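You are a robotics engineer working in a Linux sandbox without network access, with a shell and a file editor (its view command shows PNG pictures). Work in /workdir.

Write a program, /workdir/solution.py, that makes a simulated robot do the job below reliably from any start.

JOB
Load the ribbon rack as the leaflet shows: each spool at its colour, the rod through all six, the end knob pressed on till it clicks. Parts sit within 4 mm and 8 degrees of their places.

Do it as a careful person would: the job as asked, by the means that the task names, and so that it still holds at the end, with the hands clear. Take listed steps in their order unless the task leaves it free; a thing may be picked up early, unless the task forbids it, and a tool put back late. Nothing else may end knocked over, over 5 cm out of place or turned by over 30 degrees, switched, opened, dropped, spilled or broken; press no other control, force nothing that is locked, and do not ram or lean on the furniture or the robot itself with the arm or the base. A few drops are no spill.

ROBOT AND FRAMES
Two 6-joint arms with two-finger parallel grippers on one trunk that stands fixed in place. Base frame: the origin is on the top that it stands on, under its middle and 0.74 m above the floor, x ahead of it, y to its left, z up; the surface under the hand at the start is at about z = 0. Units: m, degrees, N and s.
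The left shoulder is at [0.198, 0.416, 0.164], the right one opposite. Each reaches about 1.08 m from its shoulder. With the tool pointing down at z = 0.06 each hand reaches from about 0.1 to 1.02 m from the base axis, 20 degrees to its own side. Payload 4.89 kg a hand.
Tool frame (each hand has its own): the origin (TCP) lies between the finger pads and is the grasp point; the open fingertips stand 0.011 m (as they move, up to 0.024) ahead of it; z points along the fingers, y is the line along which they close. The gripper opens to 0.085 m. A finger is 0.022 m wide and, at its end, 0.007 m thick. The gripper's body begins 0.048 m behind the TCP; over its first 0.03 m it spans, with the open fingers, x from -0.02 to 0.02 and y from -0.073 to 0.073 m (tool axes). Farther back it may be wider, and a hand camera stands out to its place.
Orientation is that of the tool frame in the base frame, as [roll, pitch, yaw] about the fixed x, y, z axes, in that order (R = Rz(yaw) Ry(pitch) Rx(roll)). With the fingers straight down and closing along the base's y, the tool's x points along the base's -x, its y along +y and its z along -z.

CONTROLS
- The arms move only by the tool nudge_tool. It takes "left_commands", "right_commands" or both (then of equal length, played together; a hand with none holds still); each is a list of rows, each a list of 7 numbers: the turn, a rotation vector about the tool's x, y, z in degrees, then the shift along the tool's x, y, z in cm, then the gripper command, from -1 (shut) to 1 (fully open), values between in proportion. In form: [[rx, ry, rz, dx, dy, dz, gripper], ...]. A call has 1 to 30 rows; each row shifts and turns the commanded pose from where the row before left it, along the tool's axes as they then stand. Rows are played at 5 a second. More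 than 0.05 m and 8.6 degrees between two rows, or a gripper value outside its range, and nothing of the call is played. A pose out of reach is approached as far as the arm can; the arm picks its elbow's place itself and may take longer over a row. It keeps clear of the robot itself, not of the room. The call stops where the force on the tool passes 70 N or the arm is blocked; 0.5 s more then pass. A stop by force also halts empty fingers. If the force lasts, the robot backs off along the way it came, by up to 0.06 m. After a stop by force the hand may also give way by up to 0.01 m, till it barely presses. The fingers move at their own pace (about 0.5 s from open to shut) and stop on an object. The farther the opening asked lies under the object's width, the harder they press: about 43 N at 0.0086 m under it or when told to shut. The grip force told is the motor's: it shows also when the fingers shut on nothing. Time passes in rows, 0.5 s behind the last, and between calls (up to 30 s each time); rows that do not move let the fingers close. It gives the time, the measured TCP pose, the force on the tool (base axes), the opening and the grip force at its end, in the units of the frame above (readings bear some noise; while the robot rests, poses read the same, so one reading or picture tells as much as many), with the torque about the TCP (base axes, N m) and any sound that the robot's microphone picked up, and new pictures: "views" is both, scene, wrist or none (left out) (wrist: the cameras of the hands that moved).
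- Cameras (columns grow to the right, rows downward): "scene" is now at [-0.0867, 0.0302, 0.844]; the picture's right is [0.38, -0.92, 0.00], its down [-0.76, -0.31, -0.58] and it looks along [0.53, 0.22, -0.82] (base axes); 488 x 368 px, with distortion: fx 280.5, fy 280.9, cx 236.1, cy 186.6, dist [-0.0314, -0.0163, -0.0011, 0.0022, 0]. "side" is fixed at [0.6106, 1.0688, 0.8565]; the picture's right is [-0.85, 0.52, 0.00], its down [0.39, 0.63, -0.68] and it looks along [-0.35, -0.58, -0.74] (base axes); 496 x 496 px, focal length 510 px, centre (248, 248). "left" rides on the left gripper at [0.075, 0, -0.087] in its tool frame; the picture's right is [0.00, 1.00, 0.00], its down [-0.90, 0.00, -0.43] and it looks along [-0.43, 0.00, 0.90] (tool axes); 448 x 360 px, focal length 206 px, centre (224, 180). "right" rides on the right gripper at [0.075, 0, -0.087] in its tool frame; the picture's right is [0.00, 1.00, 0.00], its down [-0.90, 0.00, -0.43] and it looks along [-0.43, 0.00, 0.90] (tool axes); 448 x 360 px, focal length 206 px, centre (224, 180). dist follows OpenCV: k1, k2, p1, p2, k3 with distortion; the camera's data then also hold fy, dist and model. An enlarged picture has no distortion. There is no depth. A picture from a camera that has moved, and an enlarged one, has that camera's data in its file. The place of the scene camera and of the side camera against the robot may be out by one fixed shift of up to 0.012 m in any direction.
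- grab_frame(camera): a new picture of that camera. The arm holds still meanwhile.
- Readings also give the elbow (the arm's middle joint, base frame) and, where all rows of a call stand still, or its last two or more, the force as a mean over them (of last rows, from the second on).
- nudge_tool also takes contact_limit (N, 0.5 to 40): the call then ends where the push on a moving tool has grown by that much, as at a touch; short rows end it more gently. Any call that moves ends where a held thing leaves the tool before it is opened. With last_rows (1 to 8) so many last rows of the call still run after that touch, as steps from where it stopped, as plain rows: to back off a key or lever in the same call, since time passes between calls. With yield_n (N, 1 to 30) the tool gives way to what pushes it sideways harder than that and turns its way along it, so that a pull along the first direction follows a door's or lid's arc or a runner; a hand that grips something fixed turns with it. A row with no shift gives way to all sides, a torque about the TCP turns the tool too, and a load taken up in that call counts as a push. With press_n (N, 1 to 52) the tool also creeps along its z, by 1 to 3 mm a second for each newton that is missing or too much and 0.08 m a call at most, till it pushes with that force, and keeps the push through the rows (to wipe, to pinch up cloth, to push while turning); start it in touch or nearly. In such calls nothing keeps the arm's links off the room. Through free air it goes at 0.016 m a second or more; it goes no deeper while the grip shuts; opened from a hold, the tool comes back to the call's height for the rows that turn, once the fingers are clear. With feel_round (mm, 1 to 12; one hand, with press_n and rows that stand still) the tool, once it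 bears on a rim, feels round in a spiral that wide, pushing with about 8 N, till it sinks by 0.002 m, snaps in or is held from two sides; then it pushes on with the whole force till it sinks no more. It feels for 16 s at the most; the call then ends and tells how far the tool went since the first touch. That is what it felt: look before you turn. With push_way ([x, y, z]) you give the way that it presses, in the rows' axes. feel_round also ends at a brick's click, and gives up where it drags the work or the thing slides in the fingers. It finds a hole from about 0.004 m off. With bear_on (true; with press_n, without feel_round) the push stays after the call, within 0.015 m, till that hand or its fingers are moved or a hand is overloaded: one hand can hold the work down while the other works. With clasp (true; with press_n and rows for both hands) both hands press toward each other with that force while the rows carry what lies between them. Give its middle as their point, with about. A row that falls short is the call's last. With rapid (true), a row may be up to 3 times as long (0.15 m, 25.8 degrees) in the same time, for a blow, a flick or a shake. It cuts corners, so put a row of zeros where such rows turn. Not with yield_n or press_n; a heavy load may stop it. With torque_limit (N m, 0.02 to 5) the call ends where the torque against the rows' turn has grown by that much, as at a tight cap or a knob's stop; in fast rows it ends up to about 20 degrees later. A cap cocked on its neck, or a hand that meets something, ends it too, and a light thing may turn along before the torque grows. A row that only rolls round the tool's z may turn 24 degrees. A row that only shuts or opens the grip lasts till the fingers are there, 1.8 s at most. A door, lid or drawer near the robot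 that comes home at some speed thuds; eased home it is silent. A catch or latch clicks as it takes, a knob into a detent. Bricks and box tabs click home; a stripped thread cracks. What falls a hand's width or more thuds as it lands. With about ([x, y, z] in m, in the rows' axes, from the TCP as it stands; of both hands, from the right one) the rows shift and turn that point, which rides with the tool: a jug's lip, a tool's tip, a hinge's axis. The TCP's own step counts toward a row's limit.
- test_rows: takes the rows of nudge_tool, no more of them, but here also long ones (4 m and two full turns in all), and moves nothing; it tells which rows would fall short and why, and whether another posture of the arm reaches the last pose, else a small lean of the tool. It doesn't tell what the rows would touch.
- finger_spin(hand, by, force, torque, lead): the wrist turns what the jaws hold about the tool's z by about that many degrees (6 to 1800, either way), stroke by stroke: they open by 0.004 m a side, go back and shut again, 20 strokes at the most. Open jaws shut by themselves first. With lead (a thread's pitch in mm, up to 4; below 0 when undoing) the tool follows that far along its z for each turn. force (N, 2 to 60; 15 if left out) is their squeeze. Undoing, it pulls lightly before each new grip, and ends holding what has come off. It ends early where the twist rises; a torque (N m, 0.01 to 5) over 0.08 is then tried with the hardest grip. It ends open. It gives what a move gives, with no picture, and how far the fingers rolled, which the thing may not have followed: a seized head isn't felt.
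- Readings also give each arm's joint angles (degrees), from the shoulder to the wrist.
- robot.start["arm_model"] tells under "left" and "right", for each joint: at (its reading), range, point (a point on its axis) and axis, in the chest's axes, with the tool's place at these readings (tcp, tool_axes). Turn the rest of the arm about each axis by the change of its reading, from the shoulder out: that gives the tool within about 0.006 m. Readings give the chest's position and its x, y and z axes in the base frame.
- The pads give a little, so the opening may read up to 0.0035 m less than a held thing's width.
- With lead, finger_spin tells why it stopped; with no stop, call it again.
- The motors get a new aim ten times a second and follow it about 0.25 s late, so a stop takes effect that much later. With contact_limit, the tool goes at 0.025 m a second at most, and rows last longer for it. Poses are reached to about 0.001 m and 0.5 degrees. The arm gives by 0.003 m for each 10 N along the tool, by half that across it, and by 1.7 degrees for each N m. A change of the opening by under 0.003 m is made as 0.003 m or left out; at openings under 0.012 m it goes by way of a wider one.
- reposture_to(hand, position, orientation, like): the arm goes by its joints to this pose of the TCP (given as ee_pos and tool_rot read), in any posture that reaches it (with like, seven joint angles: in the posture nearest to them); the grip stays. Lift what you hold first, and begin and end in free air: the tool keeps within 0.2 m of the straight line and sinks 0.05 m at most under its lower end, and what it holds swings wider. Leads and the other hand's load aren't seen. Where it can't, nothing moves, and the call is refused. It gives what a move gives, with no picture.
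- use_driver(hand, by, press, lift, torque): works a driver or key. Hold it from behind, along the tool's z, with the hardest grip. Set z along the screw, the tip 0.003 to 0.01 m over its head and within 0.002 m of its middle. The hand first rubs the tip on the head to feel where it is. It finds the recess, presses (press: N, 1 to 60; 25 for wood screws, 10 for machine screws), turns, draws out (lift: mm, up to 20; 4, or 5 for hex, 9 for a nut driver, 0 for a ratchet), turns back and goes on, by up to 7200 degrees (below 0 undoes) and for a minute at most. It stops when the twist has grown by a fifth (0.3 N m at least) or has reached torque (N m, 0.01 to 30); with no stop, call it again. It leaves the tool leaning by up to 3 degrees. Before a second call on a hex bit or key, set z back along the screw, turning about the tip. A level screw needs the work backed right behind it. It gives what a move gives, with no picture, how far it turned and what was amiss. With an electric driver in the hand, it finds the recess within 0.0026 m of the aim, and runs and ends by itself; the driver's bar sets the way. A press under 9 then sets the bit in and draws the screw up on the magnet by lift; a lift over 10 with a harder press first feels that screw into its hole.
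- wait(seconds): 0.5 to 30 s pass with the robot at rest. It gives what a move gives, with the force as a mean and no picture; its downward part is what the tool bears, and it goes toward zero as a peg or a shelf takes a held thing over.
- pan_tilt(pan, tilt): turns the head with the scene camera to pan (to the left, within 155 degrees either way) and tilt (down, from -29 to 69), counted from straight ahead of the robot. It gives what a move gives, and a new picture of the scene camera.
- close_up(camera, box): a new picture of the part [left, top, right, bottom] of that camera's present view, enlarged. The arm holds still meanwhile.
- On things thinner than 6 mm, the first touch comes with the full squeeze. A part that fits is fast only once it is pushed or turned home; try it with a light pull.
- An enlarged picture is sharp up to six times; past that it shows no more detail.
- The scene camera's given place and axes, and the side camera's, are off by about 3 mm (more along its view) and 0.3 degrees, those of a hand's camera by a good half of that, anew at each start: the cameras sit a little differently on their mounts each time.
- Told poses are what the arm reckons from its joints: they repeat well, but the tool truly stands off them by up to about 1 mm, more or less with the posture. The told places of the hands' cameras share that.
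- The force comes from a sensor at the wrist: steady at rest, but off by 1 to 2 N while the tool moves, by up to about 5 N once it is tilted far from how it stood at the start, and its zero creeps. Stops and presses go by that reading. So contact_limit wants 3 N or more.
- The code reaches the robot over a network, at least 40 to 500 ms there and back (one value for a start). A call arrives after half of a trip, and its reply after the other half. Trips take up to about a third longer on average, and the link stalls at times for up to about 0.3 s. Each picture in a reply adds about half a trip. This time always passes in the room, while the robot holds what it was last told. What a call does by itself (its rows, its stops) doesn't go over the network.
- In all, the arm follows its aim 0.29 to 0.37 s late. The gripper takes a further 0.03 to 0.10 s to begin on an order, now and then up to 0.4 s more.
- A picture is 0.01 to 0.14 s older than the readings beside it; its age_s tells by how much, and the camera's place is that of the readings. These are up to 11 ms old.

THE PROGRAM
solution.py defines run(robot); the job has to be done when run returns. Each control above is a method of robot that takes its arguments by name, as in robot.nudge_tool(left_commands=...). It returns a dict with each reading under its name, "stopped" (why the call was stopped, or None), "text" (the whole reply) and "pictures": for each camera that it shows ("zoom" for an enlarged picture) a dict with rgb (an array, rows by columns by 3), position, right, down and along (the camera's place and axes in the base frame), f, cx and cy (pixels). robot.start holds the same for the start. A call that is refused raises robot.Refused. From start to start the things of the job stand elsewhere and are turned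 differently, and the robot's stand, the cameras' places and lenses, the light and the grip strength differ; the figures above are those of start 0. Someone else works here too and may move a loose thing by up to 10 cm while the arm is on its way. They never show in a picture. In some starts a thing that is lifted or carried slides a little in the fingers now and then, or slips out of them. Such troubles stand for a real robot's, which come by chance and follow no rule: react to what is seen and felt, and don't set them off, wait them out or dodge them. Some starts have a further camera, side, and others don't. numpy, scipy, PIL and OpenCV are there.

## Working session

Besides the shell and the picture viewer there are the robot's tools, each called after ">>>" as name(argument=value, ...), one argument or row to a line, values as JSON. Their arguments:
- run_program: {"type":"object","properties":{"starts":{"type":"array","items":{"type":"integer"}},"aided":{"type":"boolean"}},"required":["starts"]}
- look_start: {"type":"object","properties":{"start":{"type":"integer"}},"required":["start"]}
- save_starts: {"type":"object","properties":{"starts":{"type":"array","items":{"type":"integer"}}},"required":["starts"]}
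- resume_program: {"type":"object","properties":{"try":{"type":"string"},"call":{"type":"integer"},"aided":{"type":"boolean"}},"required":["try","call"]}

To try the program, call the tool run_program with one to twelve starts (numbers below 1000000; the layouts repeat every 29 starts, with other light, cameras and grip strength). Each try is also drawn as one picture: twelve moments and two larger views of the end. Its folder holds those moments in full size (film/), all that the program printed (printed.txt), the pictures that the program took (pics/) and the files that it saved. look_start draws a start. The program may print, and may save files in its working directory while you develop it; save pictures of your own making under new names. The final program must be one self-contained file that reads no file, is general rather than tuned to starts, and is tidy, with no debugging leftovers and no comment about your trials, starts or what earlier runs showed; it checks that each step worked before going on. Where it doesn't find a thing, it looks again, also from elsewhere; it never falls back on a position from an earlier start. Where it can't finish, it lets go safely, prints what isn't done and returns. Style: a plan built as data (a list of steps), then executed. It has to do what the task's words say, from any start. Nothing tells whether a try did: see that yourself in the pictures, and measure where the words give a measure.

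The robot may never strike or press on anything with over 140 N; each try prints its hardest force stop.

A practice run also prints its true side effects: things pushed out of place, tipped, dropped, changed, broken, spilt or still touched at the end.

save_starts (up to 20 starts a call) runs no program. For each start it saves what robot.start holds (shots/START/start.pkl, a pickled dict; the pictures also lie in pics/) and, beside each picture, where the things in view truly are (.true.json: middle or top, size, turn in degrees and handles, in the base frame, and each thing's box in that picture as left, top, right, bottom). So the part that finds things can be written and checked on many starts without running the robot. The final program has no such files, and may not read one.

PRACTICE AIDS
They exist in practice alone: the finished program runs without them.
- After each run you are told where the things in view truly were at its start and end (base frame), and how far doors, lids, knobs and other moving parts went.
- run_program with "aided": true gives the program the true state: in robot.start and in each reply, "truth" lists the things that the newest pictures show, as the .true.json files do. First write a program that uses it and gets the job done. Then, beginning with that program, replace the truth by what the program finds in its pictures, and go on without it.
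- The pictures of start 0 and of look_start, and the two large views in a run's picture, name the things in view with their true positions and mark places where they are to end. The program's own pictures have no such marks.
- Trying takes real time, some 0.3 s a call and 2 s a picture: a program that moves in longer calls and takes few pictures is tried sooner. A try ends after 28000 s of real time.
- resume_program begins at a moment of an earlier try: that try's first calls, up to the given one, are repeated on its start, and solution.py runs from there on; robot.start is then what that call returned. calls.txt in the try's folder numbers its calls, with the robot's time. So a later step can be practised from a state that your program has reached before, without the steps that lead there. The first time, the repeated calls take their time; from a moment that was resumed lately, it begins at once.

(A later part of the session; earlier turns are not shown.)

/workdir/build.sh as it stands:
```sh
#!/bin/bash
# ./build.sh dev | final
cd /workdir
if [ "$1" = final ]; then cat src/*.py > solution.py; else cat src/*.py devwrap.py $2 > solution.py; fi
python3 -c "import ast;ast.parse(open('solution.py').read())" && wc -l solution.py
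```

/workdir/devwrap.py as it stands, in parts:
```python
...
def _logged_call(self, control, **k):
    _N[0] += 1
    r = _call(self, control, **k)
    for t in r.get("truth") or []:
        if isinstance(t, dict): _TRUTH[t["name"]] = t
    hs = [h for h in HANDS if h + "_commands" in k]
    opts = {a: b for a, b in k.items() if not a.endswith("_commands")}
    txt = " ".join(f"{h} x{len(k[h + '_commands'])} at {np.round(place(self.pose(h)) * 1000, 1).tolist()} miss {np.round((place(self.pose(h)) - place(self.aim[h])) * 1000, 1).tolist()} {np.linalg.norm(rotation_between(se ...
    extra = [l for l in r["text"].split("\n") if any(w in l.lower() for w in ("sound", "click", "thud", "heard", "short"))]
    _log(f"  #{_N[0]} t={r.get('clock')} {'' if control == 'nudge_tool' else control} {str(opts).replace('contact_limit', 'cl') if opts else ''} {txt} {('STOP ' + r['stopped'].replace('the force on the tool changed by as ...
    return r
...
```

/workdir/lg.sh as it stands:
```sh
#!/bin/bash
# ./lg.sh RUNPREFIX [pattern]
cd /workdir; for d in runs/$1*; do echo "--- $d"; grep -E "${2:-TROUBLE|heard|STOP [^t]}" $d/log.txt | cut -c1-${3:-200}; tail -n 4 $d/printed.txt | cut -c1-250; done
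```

>>> run_program(
  starts=[24,5],
  aided=true,
)

```text
start 24: the program ran to its end; ended at 610 s after 316 calls; force stops 0; side effects: none; picture: runs/013_start24/film.png
truly, at the start (base frame, m): ribbon rack middle [0.334, 0.07, 0.04], turned -91.0 degrees; red ribbon spool middle [0.225, -0.2, 0.022], turned -147.0 degrees; orange ribbon spool middle [0.373, 0.284, 0.022], turned 51.0 degrees; yellow ribbon spool middle [0.197, -0.102, 0.022], turned -5.0 degrees; green ribbon spool middle [0.214, 0.351, 0.022], turned -27.0 degrees; blue ribbon spool middle [0.377, 0.369, 0.022], turned -91.0 degrees; purple ribbon spool middle [0.184, 0.217, 0.018], turned -79.0 degrees; spool rod middle [0.441, -0.155, 0.03], turned 179.0 degrees; rod end knob middle [0.416, 0.177, 0.02], turned 36.0 degrees; grey work board middle [0.46, 0.047, 0.005], turned -91.0 degrees; ribbon rack leaflet middle [0.619, 0.043, 0.142], turned -91.0 degrees; carton leaflet middle [0.516, 0.84, 0.133], turned -90.0 degrees; rod rest middle [0.44, -0.153, 0.02], turned -91.0 degrees; storage label middle [0.267, 0.525, 0.075], turned -90.0 degrees; label feeder middle [0.293, 0.525, 0.038], turned -90.0 degrees; washing soda box middle [0.317, 0.665, 0.018], turned 3.0 degrees
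truly, at the end (base frame, m): ribbon rack middle [0.335, 0.072, 0.04], turned -92.0 degrees; red ribbon spool middle [0.343, 0.153, 0.051], turned -2.0 degrees; orange ribbon spool middle [0.342, 0.12, 0.051], turned 178.0 degrees; yellow ribbon spool middle [0.341, 0.089, 0.051], turned -2.0 degrees; green ribbon spool middle [0.34, 0.057, 0.051], turned -2.0 degrees; blue ribbon spool middle [0.34, 0.025, 0.051], turned 178.0 degrees; purple ribbon spool middle [0.339, -0.007, 0.051], turned 178.0 degrees; spool rod middle [0.341, 0.068, 0.053], turned 178.0 degrees; rod end knob middle [0.344, 0.191, 0.053], turned 178.0 degrees; ribbon rack leaflet middle [0.619, 0.043, 0.142], turned -91.0 degrees; rod rest middle [0.441, -0.153, 0.02], turned -91.0 degrees; grey work board middle [0.46, 0.047, 0.005], turned -91.0 degrees
The rack is loaded and the knob has clicked.

start 5: the program ran to its end; ended at 665 s after 336 calls; force stops 0; side effects: none; picture: runs/013_start5/film.png
truly, at the start (base frame, m): ribbon rack middle [0.333, 0.359, 0.04], turned 104.0 degrees; red ribbon spool middle [0.316, 0.017, 0.022], turned -172.0 degrees; orange ribbon spool middle [0.385, 0.53, 0.022], turned -13.0 degrees; yellow ribbon spool middle [0.201, 0.115, 0.02], turned -67.0 degrees; green ribbon spool middle [0.244, 0.679, 0.022], turned 71.0 degrees; blue ribbon spool middle [0.363, 0.697, 0.022], turned -147.0 degrees; purple ribbon spool middle [0.234, 0.594, 0.022], turned 76.0 degrees; spool rod middle [0.458, 0.138, 0.03], turned 180.0 degrees; rod end knob middle [0.47, 0.482, 0.02], turned -40.0 degrees; storage label middle [0.267, 0.825, 0.075], turned -90.0 degrees; label feeder middle [0.293, 0.825, 0.038], turned -90.0 degrees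; washing soda box middle [0.317, 0.965, 0.018], turned 3.0 degrees; rod rest middle [0.457, 0.14, 0.02], turned -90.0 degrees; liner box middle [0.317, 1.05, 0.02], turned -2.0 degrees; carton leaflet middle [0.516, 1.14, 0.133], turned -90.0 degrees; polishing cloth middle [0.285, -0.185, 0.019], its own corners [[0.326, -0.287, 0.002], [0.292, -0.167, 0.001], [0.291, -0.086, 0.001], [0.172, -0.256, 0.001]], 35% lying open
truly, at the end (base frame, m): ribbon rack middle [0.348, 0.332, 0.04], turned -102.0 degrees; red ribbon spool middle [0.372, 0.41, 0.051], turned 168.0 degrees; orange ribbon spool middle [0.365, 0.378, 0.051], turned -12.0 degrees; yellow ribbon spool middle [0.358, 0.346, 0.051], turned -12.0 degrees; green ribbon spool middle [0.351, 0.316, 0.051], turned 168.0 degrees; blue ribbon spool middle [0.344, 0.285, 0.051], turned 168.0 degrees; purple ribbon spool middle [0.337, 0.253, 0.051], turned -12.0 degrees; spool rod middle [0.353, 0.327, 0.053], turned 168.0 degrees; rod end knob middle [0.38, 0.446, 0.053], turned 168.0 degrees; ribbon rack leaflet middle [0.631, 0.34, 0.142], turned -90.0 degrees; grey work board middle [0.472, 0.34, 0.005], turned -90.0 degrees; polishing cloth middle [0.285, -0.185, 0.019], its own corners [[0.326, -0.287, 0.002], [0.292, -0.167, 0.001], [0.291, -0.086, 0.001], [0.172, -0.256, 0.001]], 35% lying open; rod rest middle [0.457, 0.14, 0.02], turned -90.0 degrees
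The rack is loaded and the knob has clicked.
```

```bash
cd /workdir && ./lg.sh 013; sed -n '/== check the six/,$p' runs/013_start5/log.txt | cut -c1-170 | awk '!/^  #/ || /STOP|heard/' | awk '{k=substr($0,1,28)} k!=p {print} {p=k}' | head -90
```

```text
--- runs/013_start24
  #49 t=100.7  {'cl': 4.0} left x8 at [283.8, -219.3, 48.3] miss [-0.1, 1.0, 9.3] 0.14deg F [1.4, -1.0, 1.2] w 56.0 STOP stopped in row 6 (left hand): touch; the commanded pose now lies on the row's l
  #66 t=131.4  {'cl': 4.0} left x11 at [342.3, 151.7, 58.9] miss [1.3, 0.3, 5.5] 0.35deg F [-0.4, -0.2, 1.8] w 55.2 STOP stopped in row 11 (left hand): touch; the commanded pose now lies on the row's 
  #81 t=161.7  {'cl': 4.0} left x8 at [439.1, 285.6, 45.8] miss [-0.8, 0.9, 10.5] 0.41deg F [0.4, -1.8, 0.8] w 56.0 STOP stopped in row 6 (left hand): touch; the commanded pose now lies on the row's l
  #99 t=194.8  {'cl': 4.0} left x11 at [341.7, 119.0, 58.9] miss [0.4, -0.7, 3.8] 0.45deg F [0.0, 0.7, 0.7] w 55.2 STOP stopped in row 11 (left hand): touch; the commanded pose now lies on the row's l
  #115 t=224.3  {'cl': 4.0} left x8 at [268.5, -195.2, 44.7] miss [1.1, -0.3, 9.4] 0.21deg F [1.5, -1.1, 0.8] w 55.6 STOP stopped in row 7 (left hand): touch; the commanded pose now lies on the row's 
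  #132 t=255.4  {'cl': 4.0} left x11 at [340.7, 86.5, 58.9] miss [-0.4, 0.9, 3.6] 0.51deg F [-0.5, 0.3, 0.7] w 55.2 STOP stopped in row 11 (left hand): touch; the commanded pose now lies on the row's 
  #146 t=285.3  {'cl': 4.0} left x8 at [279.0, -196.7, 48.8] miss [-0.1, -0.6, 9.8] 0.20deg F [0.7, -0.7, -1.1] w 56.0 STOP stopped in row 5 (left hand): touch; the commanded pose now lies on the row'
  #163 t=313.3  {'cl': 4.0} left x11 at [340.0, 52.4, 58.8] miss [-0.3, 0.3, 5.3] 0.19deg F [-0.2, 0.2, 1.4] w 55.2 STOP stopped in row 11 (left hand): touch; the commanded pose now lies on the row's 
  #177 t=341.3  {'cl': 4.0} left x8 at [440.2, 331.7, 49.0] miss [-0.6, 0.3, 10.0] 0.20deg F [-0.8, -0.1, 2.1] w 55.6 STOP stopped in row 5 (left hand): touch; the commanded pose now lies on the row's
  #193 t=372.5  {'cl': 4.0} left x11 at [339.7, 22.2, 59.3] miss [-0.1, 0.3, 4.9] 0.27deg F [-0.3, 0.4, 1.4] w 55.2 STOP stopped in row 11 (left hand): touch; the commanded pose now lies on the row's 
  #210 t=407.7  {'cl': 4.0} left x8 at [262.7, -205.7, 49.4] miss [0.0, -0.1, 10.4] 0.28deg F [0.9, -0.2, 2.3] w 56.0 STOP stopped in row 6 (left hand): touch; the commanded pose now lies on the row's
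  #227 t=436.7  {'cl': 4.0} left x11 at [338.4, -11.5, 58.8] miss [-0.1, -0.3, 5.0] 0.22deg F [0.2, 0.5, 1.8] w 55.6 STOP stopped in row 11 (left hand): touch; the commanded pose now lies on the row's
  #258 t=500.2  {'cl': 8.0} right x24 at [336.9, -102.5, 67.2] miss [0.1, -2.2, -0.7] 0.47deg F [0.1, -0.6, -0.1] w 9.2 STOP stopped in row 24 (right hand): touch; the commanded pose now lies on the r
  #305 t=591.3   left x1 at [344.9, 204.1, 68.0] miss [1.0, 4.5, 0.5] 0.47deg F [0.7, 11.7, -2.1] w 21.6 right x1 at [338.6, -67.9, 66.3] miss [0.1, -3.9, 1.8] 0.65deg F [-1.1, -11.5, 2.8] w 0.0  ['he
The rack is loaded and the knob has clicked.
--- runs/013_start5
  #50 t=115.6  {'cl': 4.0} left x8 at [353.4, 326.5, 42.9] miss [-0.6, 1.5, 7.5] 0.41deg F [0.5, 0.0, -2.4] w 54.1 STOP stopped in row 7 (left hand): touch; the commanded pose now lies on the row's li
  #66 t=147.1  {'cl': 4.0} left x8 at [321.5, 54.5, 47.7] miss [2.0, -0.0, 8.7] 0.46deg F [1.1, 0.2, 0.9] w 55.7 STOP stopped in row 6 (left hand): touch; the commanded pose now lies on the row's line
  #83 t=177.8  {'cl': 4.0} left x11 at [370.4, 405.5, 55.8] miss [0.3, 0.3, 3.5] 0.19deg F [0.8, 0.4, 0.8] w 55.0 STOP stopped in row 11 (left hand): touch; the commanded pose now lies on the row's li
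  #97 t=205.2  {'cl': 4.0} left x8 at [443.7, 580.2, 48.0] miss [-0.8, -0.3, 9.0] 0.34deg F [1.2, 0.0, 2.0] w 56.0 STOP stopped in row 6 (left hand): touch; the commanded pose now lies on the row's li
  #114 t=234.6  {'cl': 4.0} left x11 at [364.3, 375.2, 57.6] miss [-0.2, 0.6, 4.2] 0.10deg F [0.6, 0.0, 0.5] w 55.0 STOP stopped in row 11 (left hand): touch; the commanded pose now lies on the row's 
  #131 t=267.1  {'cl': 4.0} left x8 at [279.2, 74.2, 46.7] miss [-0.3, -0.3, 7.7] 0.47deg F [1.4, -0.2, 1.5] w 55.7 STOP stopped in row 6 (left hand): touch; the commanded pose now lies on the row's l
  #148 t=296.7  {'cl': 4.0} left x11 at [357.2, 343.1, 59.2] miss [-0.0, -0.0, 3.9] 0.41deg F [-0.1, 0.0, 1.0] w 55.0 STOP stopped in row 11 (left hand): touch; the commanded pose now lies on the row'
  #164 t=327.4  {'cl': 4.0} left x8 at [380.7, 566.9, 35.0] miss [0.3, 0.3, 7.6] 0.56deg F [-0.2, 0.9, -0.2] w 55.7 STOP stopped in row 8 (left hand): touch; the commanded pose now lies on the row's l
  #183 t=363.1  {'cl': 4.0} left x11 at [350.3, 311.5, 59.2] miss [0.0, 0.8, 4.7] 0.44deg F [0.2, 0.3, 0.7] w 55.0 STOP stopped in row 11 (left hand): touch; the commanded pose now lies on the row's l
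  #197 t=391.5  {'cl': 4.0} left x8 at [386.8, 617.0, 42.7] miss [-1.5, 0.8, 7.4] 0.25deg F [0.9, -0.3, 1.0] w 55.7 STOP stopped in row 8 (left hand): touch; the commanded pose now lies on the row's l
  #214 t=422.5  {'cl': 4.0} left x11 at [343.2, 280.6, 58.9] miss [1.8, -0.7, 3.3] 0.49deg F [1.4, 0.1, 0.3] w 55.0 STOP stopped in row 11 (left hand): touch; the commanded pose now lies on the row's 
  #229 t=453.2  {'cl': 4.0} left x8 at [398.3, 615.4, 47.4] miss [-1.2, -0.1, 8.4] 0.44deg F [0.3, 0.6, -0.4] w 55.0 STOP stopped in row 6 (left hand): touch; the commanded pose now lies on the row's 
  #246 t=483.8  {'cl': 4.0} left x11 at [336.5, 249.0, 59.1] miss [0.6, -0.3, 5.2] 0.46deg F [-0.1, 0.2, 1.0] w 55.0 STOP stopped in row 11 (left hand): touch; the commanded pose now lies on the row's
  #325 t=646.2   left x1 at [383.2, 459.6, 70.0] miss [1.4, 4.7, -0.4] 0.34deg F [2.6, 13.5, -2.2] w 22.1 right x1 at [321.9, 193.8, 62.9] miss [-1.9, -4.3, -1.6] 0.63deg F [-3.4, -12.4, 3.0] w 0.0  [
The rack is loaded and the knob has clicked.
== check the six spools (call 249, cpu 16)
    fit [352.9, 328.1, 9.0] z[0.0, 0.0, 1.0] yaw -102.5 moved [-0.2, -0.1, 0.0] found [1.0, 1.0, 1.0, 1.0, 1.0, 1.0]
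    fit [371.7, 406.2, 50.6] z[-0.236, -0.972, -0.022] yaw 76.9 moved [1.4, -0.5, 0.0] found [0.53]
    fit [363.0, 375.9, 50.6] z[-0.215, -0.976, 0.037] yaw -102.5 moved [-0.4, 0.6, 0.0] found [0.9]
    fit [355.7, 344.1, 50.8] z[-0.215, -0.977, -0.001] yaw 77.5 moved [-0.6, 0.3, 0.2] found [0.85]
    fit [351.0, 310.3, 50.7] z[-0.22, -0.975, 0.032] yaw -102.6 moved [1.7, -2.1, 0.1] found [0.81]
    fit [343.8, 278.5, 50.7] z[-0.226, -0.971, 0.071] yaw -102.8 moved [1.4, -2.5, 0.1] found [0.78]
    fit [335.5, 249.4, 50.5] z[-0.214, -0.977, 0.007] yaw -102.4 moved [0.1, -0.1, -0.1] found [0.51]
== start the rod in the purple end (call 251, cpu 16)
    locate rod: [456.6, 261.5, 30.1] z[-0.0, 1.0, 0.0] yaw 90.0 ERR [-1.4, -1.0, 0.1] true yaw 180.0 tilt 90
    fit [353.6, 328.4, 9.1] z[0.0, 0.0, 1.0] yaw -102.5 moved [0.7, 0.3, 0.1] found [1.0, 1.0, 1.0, 1.0, 1.0, 1.0, 1.0, 1.0]
    fit [323.4, 203.6, 41.5] z[0.211, 0.976, -0.056] yaw -98.7 moved [-0.8, 0.8, -11.6] found [0.97, 0.83, 0.97, 0.88]
== push the rod through (call 276, cpu 16)
    fit [352.7, 328.1, 9.0] z[0.0, 0.0, 1.0] yaw -102.3 moved [-0.9, -0.3, 0.0] found [0.0, 1.0, 1.0, 1.0]
    fit [378.4, 445.4, 53.3] z[0.214, 0.977, 0.0] yaw -102.3 moved [0.0, 0.0, 0.0] found [0.0]
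    fit [376.2, 435.6, 53.3] z[0.214, 0.977, 0.0] yaw -102.3 moved [0.0, 0.0, 0.0] found [0.0]
    fit [374.1, 425.8, 53.3] z[0.214, 0.977, 0.0] yaw -102.3 moved [0.0, 0.0, 0.0] found [0.0]
    fit [372.0, 416.1, 53.3] z[0.214, 0.977, 0.0] yaw -102.3 moved [0.0, 0.0, 0.0] found [0.0]
    fit [369.8, 406.3, 53.3] z[0.214, 0.977, 0.0] yaw -102.3 moved [0.0, 0.0, 0.0] found [0.0]
    fit [367.7, 396.5, 53.3] z[0.214, 0.977, 0.0] yaw -102.3 moved [-0.0, -0.0, 0.0] found [0.0]
    fit [365.6, 386.8, 53.3] z[0.214, 0.977, 0.0] yaw -102.3 moved [0.0, 0.0, 0.0] found [0.0]
    fit [363.4, 377.0, 53.3] z[0.214, 0.977, 0.0] yaw -102.3 moved [0.0, 0.0, 0.0] found [0.0]
    fit [361.3, 367.2, 53.3] z[0.214, 0.977, 0.0] yaw -102.3 moved [0.0, 0.0, 0.0] found [0.0]
    fit [359.1, 357.5, 53.3] z[0.214, 0.977, 0.0] yaw -102.3 moved [-0.0, -0.0, 0.0] found [0.0]
    fit [355.5, 335.8, 53.4] z[0.214, 0.977, 0.0] yaw -102.3 moved [-1.5, -11.9, 0.1] found [0.88]
    fit [355.5, 335.8, 53.3] z[0.214, 0.977, 0.0] yaw -102.3 moved [0.6, -2.1, 0.0] found [0.88]
    fit [355.5, 335.7, 53.3] z[0.214, 0.977, 0.0] yaw -102.3 moved [2.8, 7.6, -0.0] found [0.88]
    fit [353.2, 325.4, 53.3] z[0.214, 0.977, 0.0] yaw -102.3 moved [2.6, 7.0, 0.0] found [0.27]
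    fit [348.4, 308.6, 53.3] z[0.214, 0.977, 0.0] yaw -102.3 moved [0.0, 0.0, 0.0] found [0.0]
    fit [353.0, 331.3, 9.0] z[0.0, 0.0, 1.0] yaw -102.3 moved [0.3, 3.2, 0.0] found [1.0, 1.0, 1.0, 1.0]
    fit [378.7, 448.2, 53.3] z[0.213, 0.977, 0.0] yaw -102.3 moved [0.1, -0.3, -0.0] found [0.99]
    fit [375.9, 435.4, 53.3] z[0.213, 0.977, 0.0] yaw -102.3 moved [1.6, 6.4, -0.0] found [0.18]
== press the knob on at the red end (call 291, cpu 17)
    locate knob: [470.0, 482.9, 20.0] z[0.0, -0.0, -1.0] yaw 0.0 ERR [-0.0, 0.9, 0.0] true yaw -40.0 tilt 0
    fit [352.8, 331.5, 9.0] z[0.0, 0.0, 1.0] yaw -102.3 moved [-0.3, 0.2, 0.0] found [1.0, 1.0, 1.0, 1.0]
    fit [378.3, 448.4, 53.3] z[0.212, 0.977, 0.0] yaw -102.3 moved [0.1, -0.4, -0.0] found [0.99]
    fit [378.3, 448.3, 53.3] z[0.212, 0.977, 0.0] yaw -102.3 moved [2.2, 9.4, -0.0] found [0.99]
    fit [374.0, 429.2, 53.3] z[0.212, 0.977, 0.0] yaw -102.3 moved [0.0, 0.0, 0.0] found [0.01]
    fit [371.9, 419.4, 53.3] z[0.212, 0.977, 0.0] yaw -102.3 moved [0.0, 0.0, 0.0] found [0.0]
    fit [353.5, 331.2, 9.0] z[0.0, 0.0, 1.0] yaw -102.4 moved [0.7, -0.3, 0.0] found [1.0, 1.0, 1.0, 1.0]
    fit [384.2, 476.0, 80.2] z[-0.217, -0.973, 0.072] yaw 168.7 moved [-0.3, 0.1, -1.6] found [0.86]
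== check the knob (call 330, cpu 18)
    fit [353.6, 330.9, 9.0] z[0.0, 0.0, 1.0] yaw -102.5 moved [0.1, -0.3, 0.0] found [1.0, 1.0, 1.0, 1.0]
    fit [379.8, 447.1, 53.3] z[-0.217, -0.976, 0.0] yaw -102.5 moved [0.6, 1.0, 0.0] found [1.0]
== take the hands clear (call 333, cpu 18)
```

View /workdir/runs/013_start5/film.png

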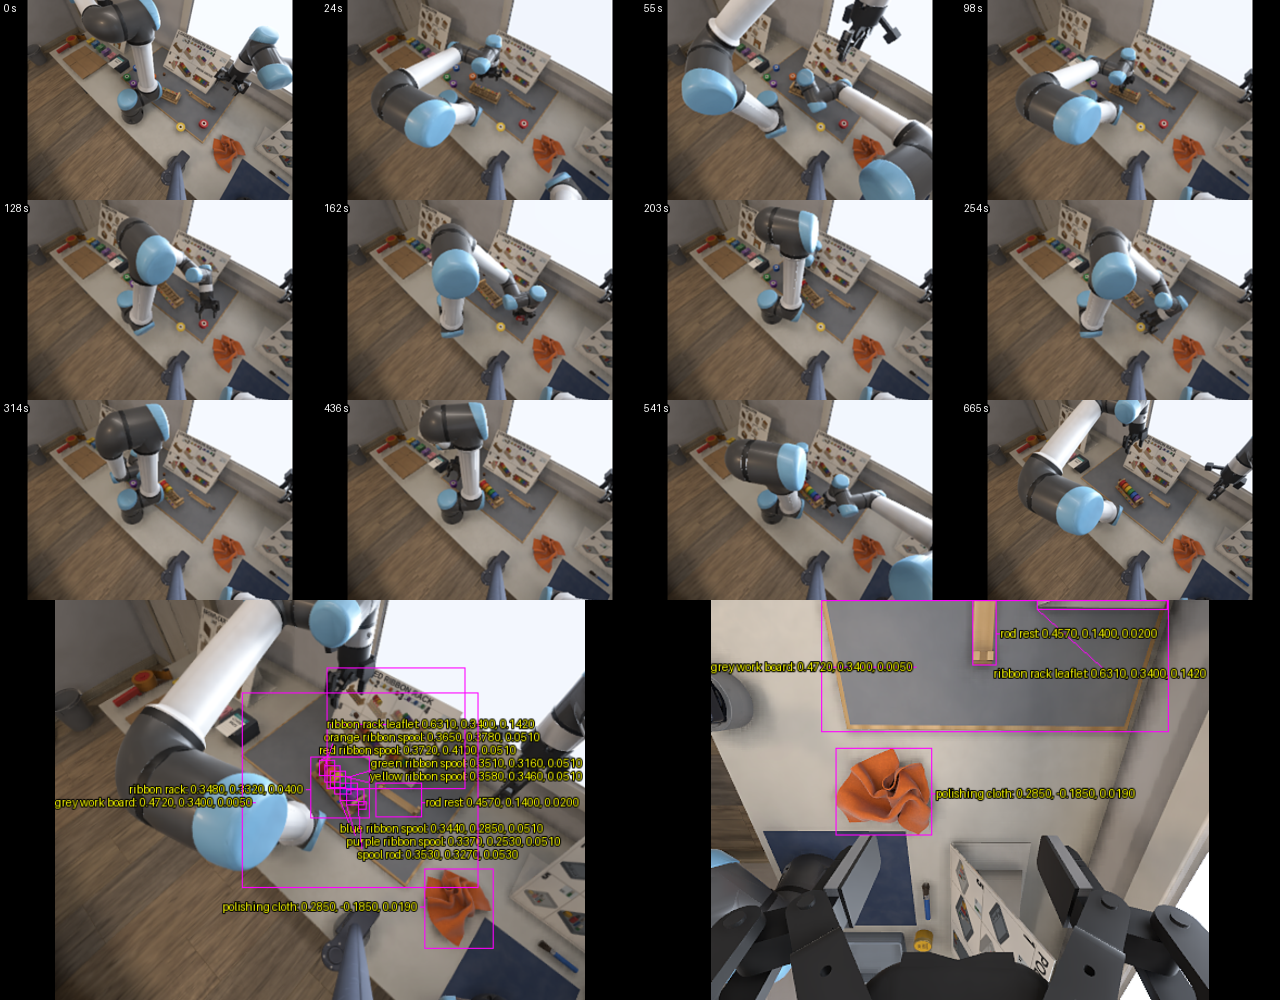

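```bash
cd /workdir && grep -m1 "STOP" runs/013_start5/log.txt; grep "heard" runs/013_start*/log.txt | cut -c1-330; ls runs/013_start5 runs/013_start5/film | tr '\n' ' '; python3 - <<'EOF'
s=open('/workdir/devwrap.py').read()
s=s.replace("""r['stopped'].replace('the force on the tool changed by as much as was asked', 'touch')""","""('touch' if 'changed by as much' in r['stopped'] else r['stopped'])""")
open('/workdir/devwrap.py','w').write(s)
EOF
./build.sh dev
```

```text
  #50 t=115.6  {'cl': 4.0} left x8 at [353.4, 326.5, 42.9] miss [-0.6, 1.5, 7.5] 0.41deg F [0.5, 0.0, -2.4] w 54.1 STOP stopped in row 7 (left hand): touch; the commanded pose now lies on the row's line, as far along as the tool got 
runs/013_start24/log.txt:  #305 t=591.3   left x1 at [344.9, 204.1, 68.0] miss [1.0, 4.5, 0.5] 0.47deg F [0.7, 11.7, -2.1] w 21.6 right x1 at [338.6, -67.9, 66.3] miss [0.1, -3.9, 1.8] 0.65deg F [-1.1, -11.5, 2.8] w 0.0  ['heard: snap']
runs/013_start5/log.txt:  #325 t=646.2   left x1 at [383.2, 459.6, 70.0] miss [1.4, 4.7, -0.4] 0.34deg F [2.6, 13.5, -2.2] w 22.1 right x1 at [321.9, 193.8, 62.9] miss [-1.9, -4.3, -1.6] 0.63deg F [-3.4, -12.4, 3.0] w 0.0  ['heard: snap']
runs/013_start5: calls.txt film film.png log.txt pics printed.txt solution.py state_000.pkl state_005.pkl state_009.pkl state_019.pkl state_032.pkl state_039.pkl state_055.pkl state_086.pkl state_117.pkl state_151.pkl state_186.pkl state_217.pkl state_249.pkl state_251.pkl state_276.pkl state_291.pkl state_330.pkl state_333.pkl  runs/013_start5/film: 00_0s.png 01_24s.png 02_55s.png 03_98s.png 04_128s.png 05_162s.png 06_203s.png 07_254s.png 08_314s.png 09_436s.png 10_541s.png 11_665s.png 1979 solution.py
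```

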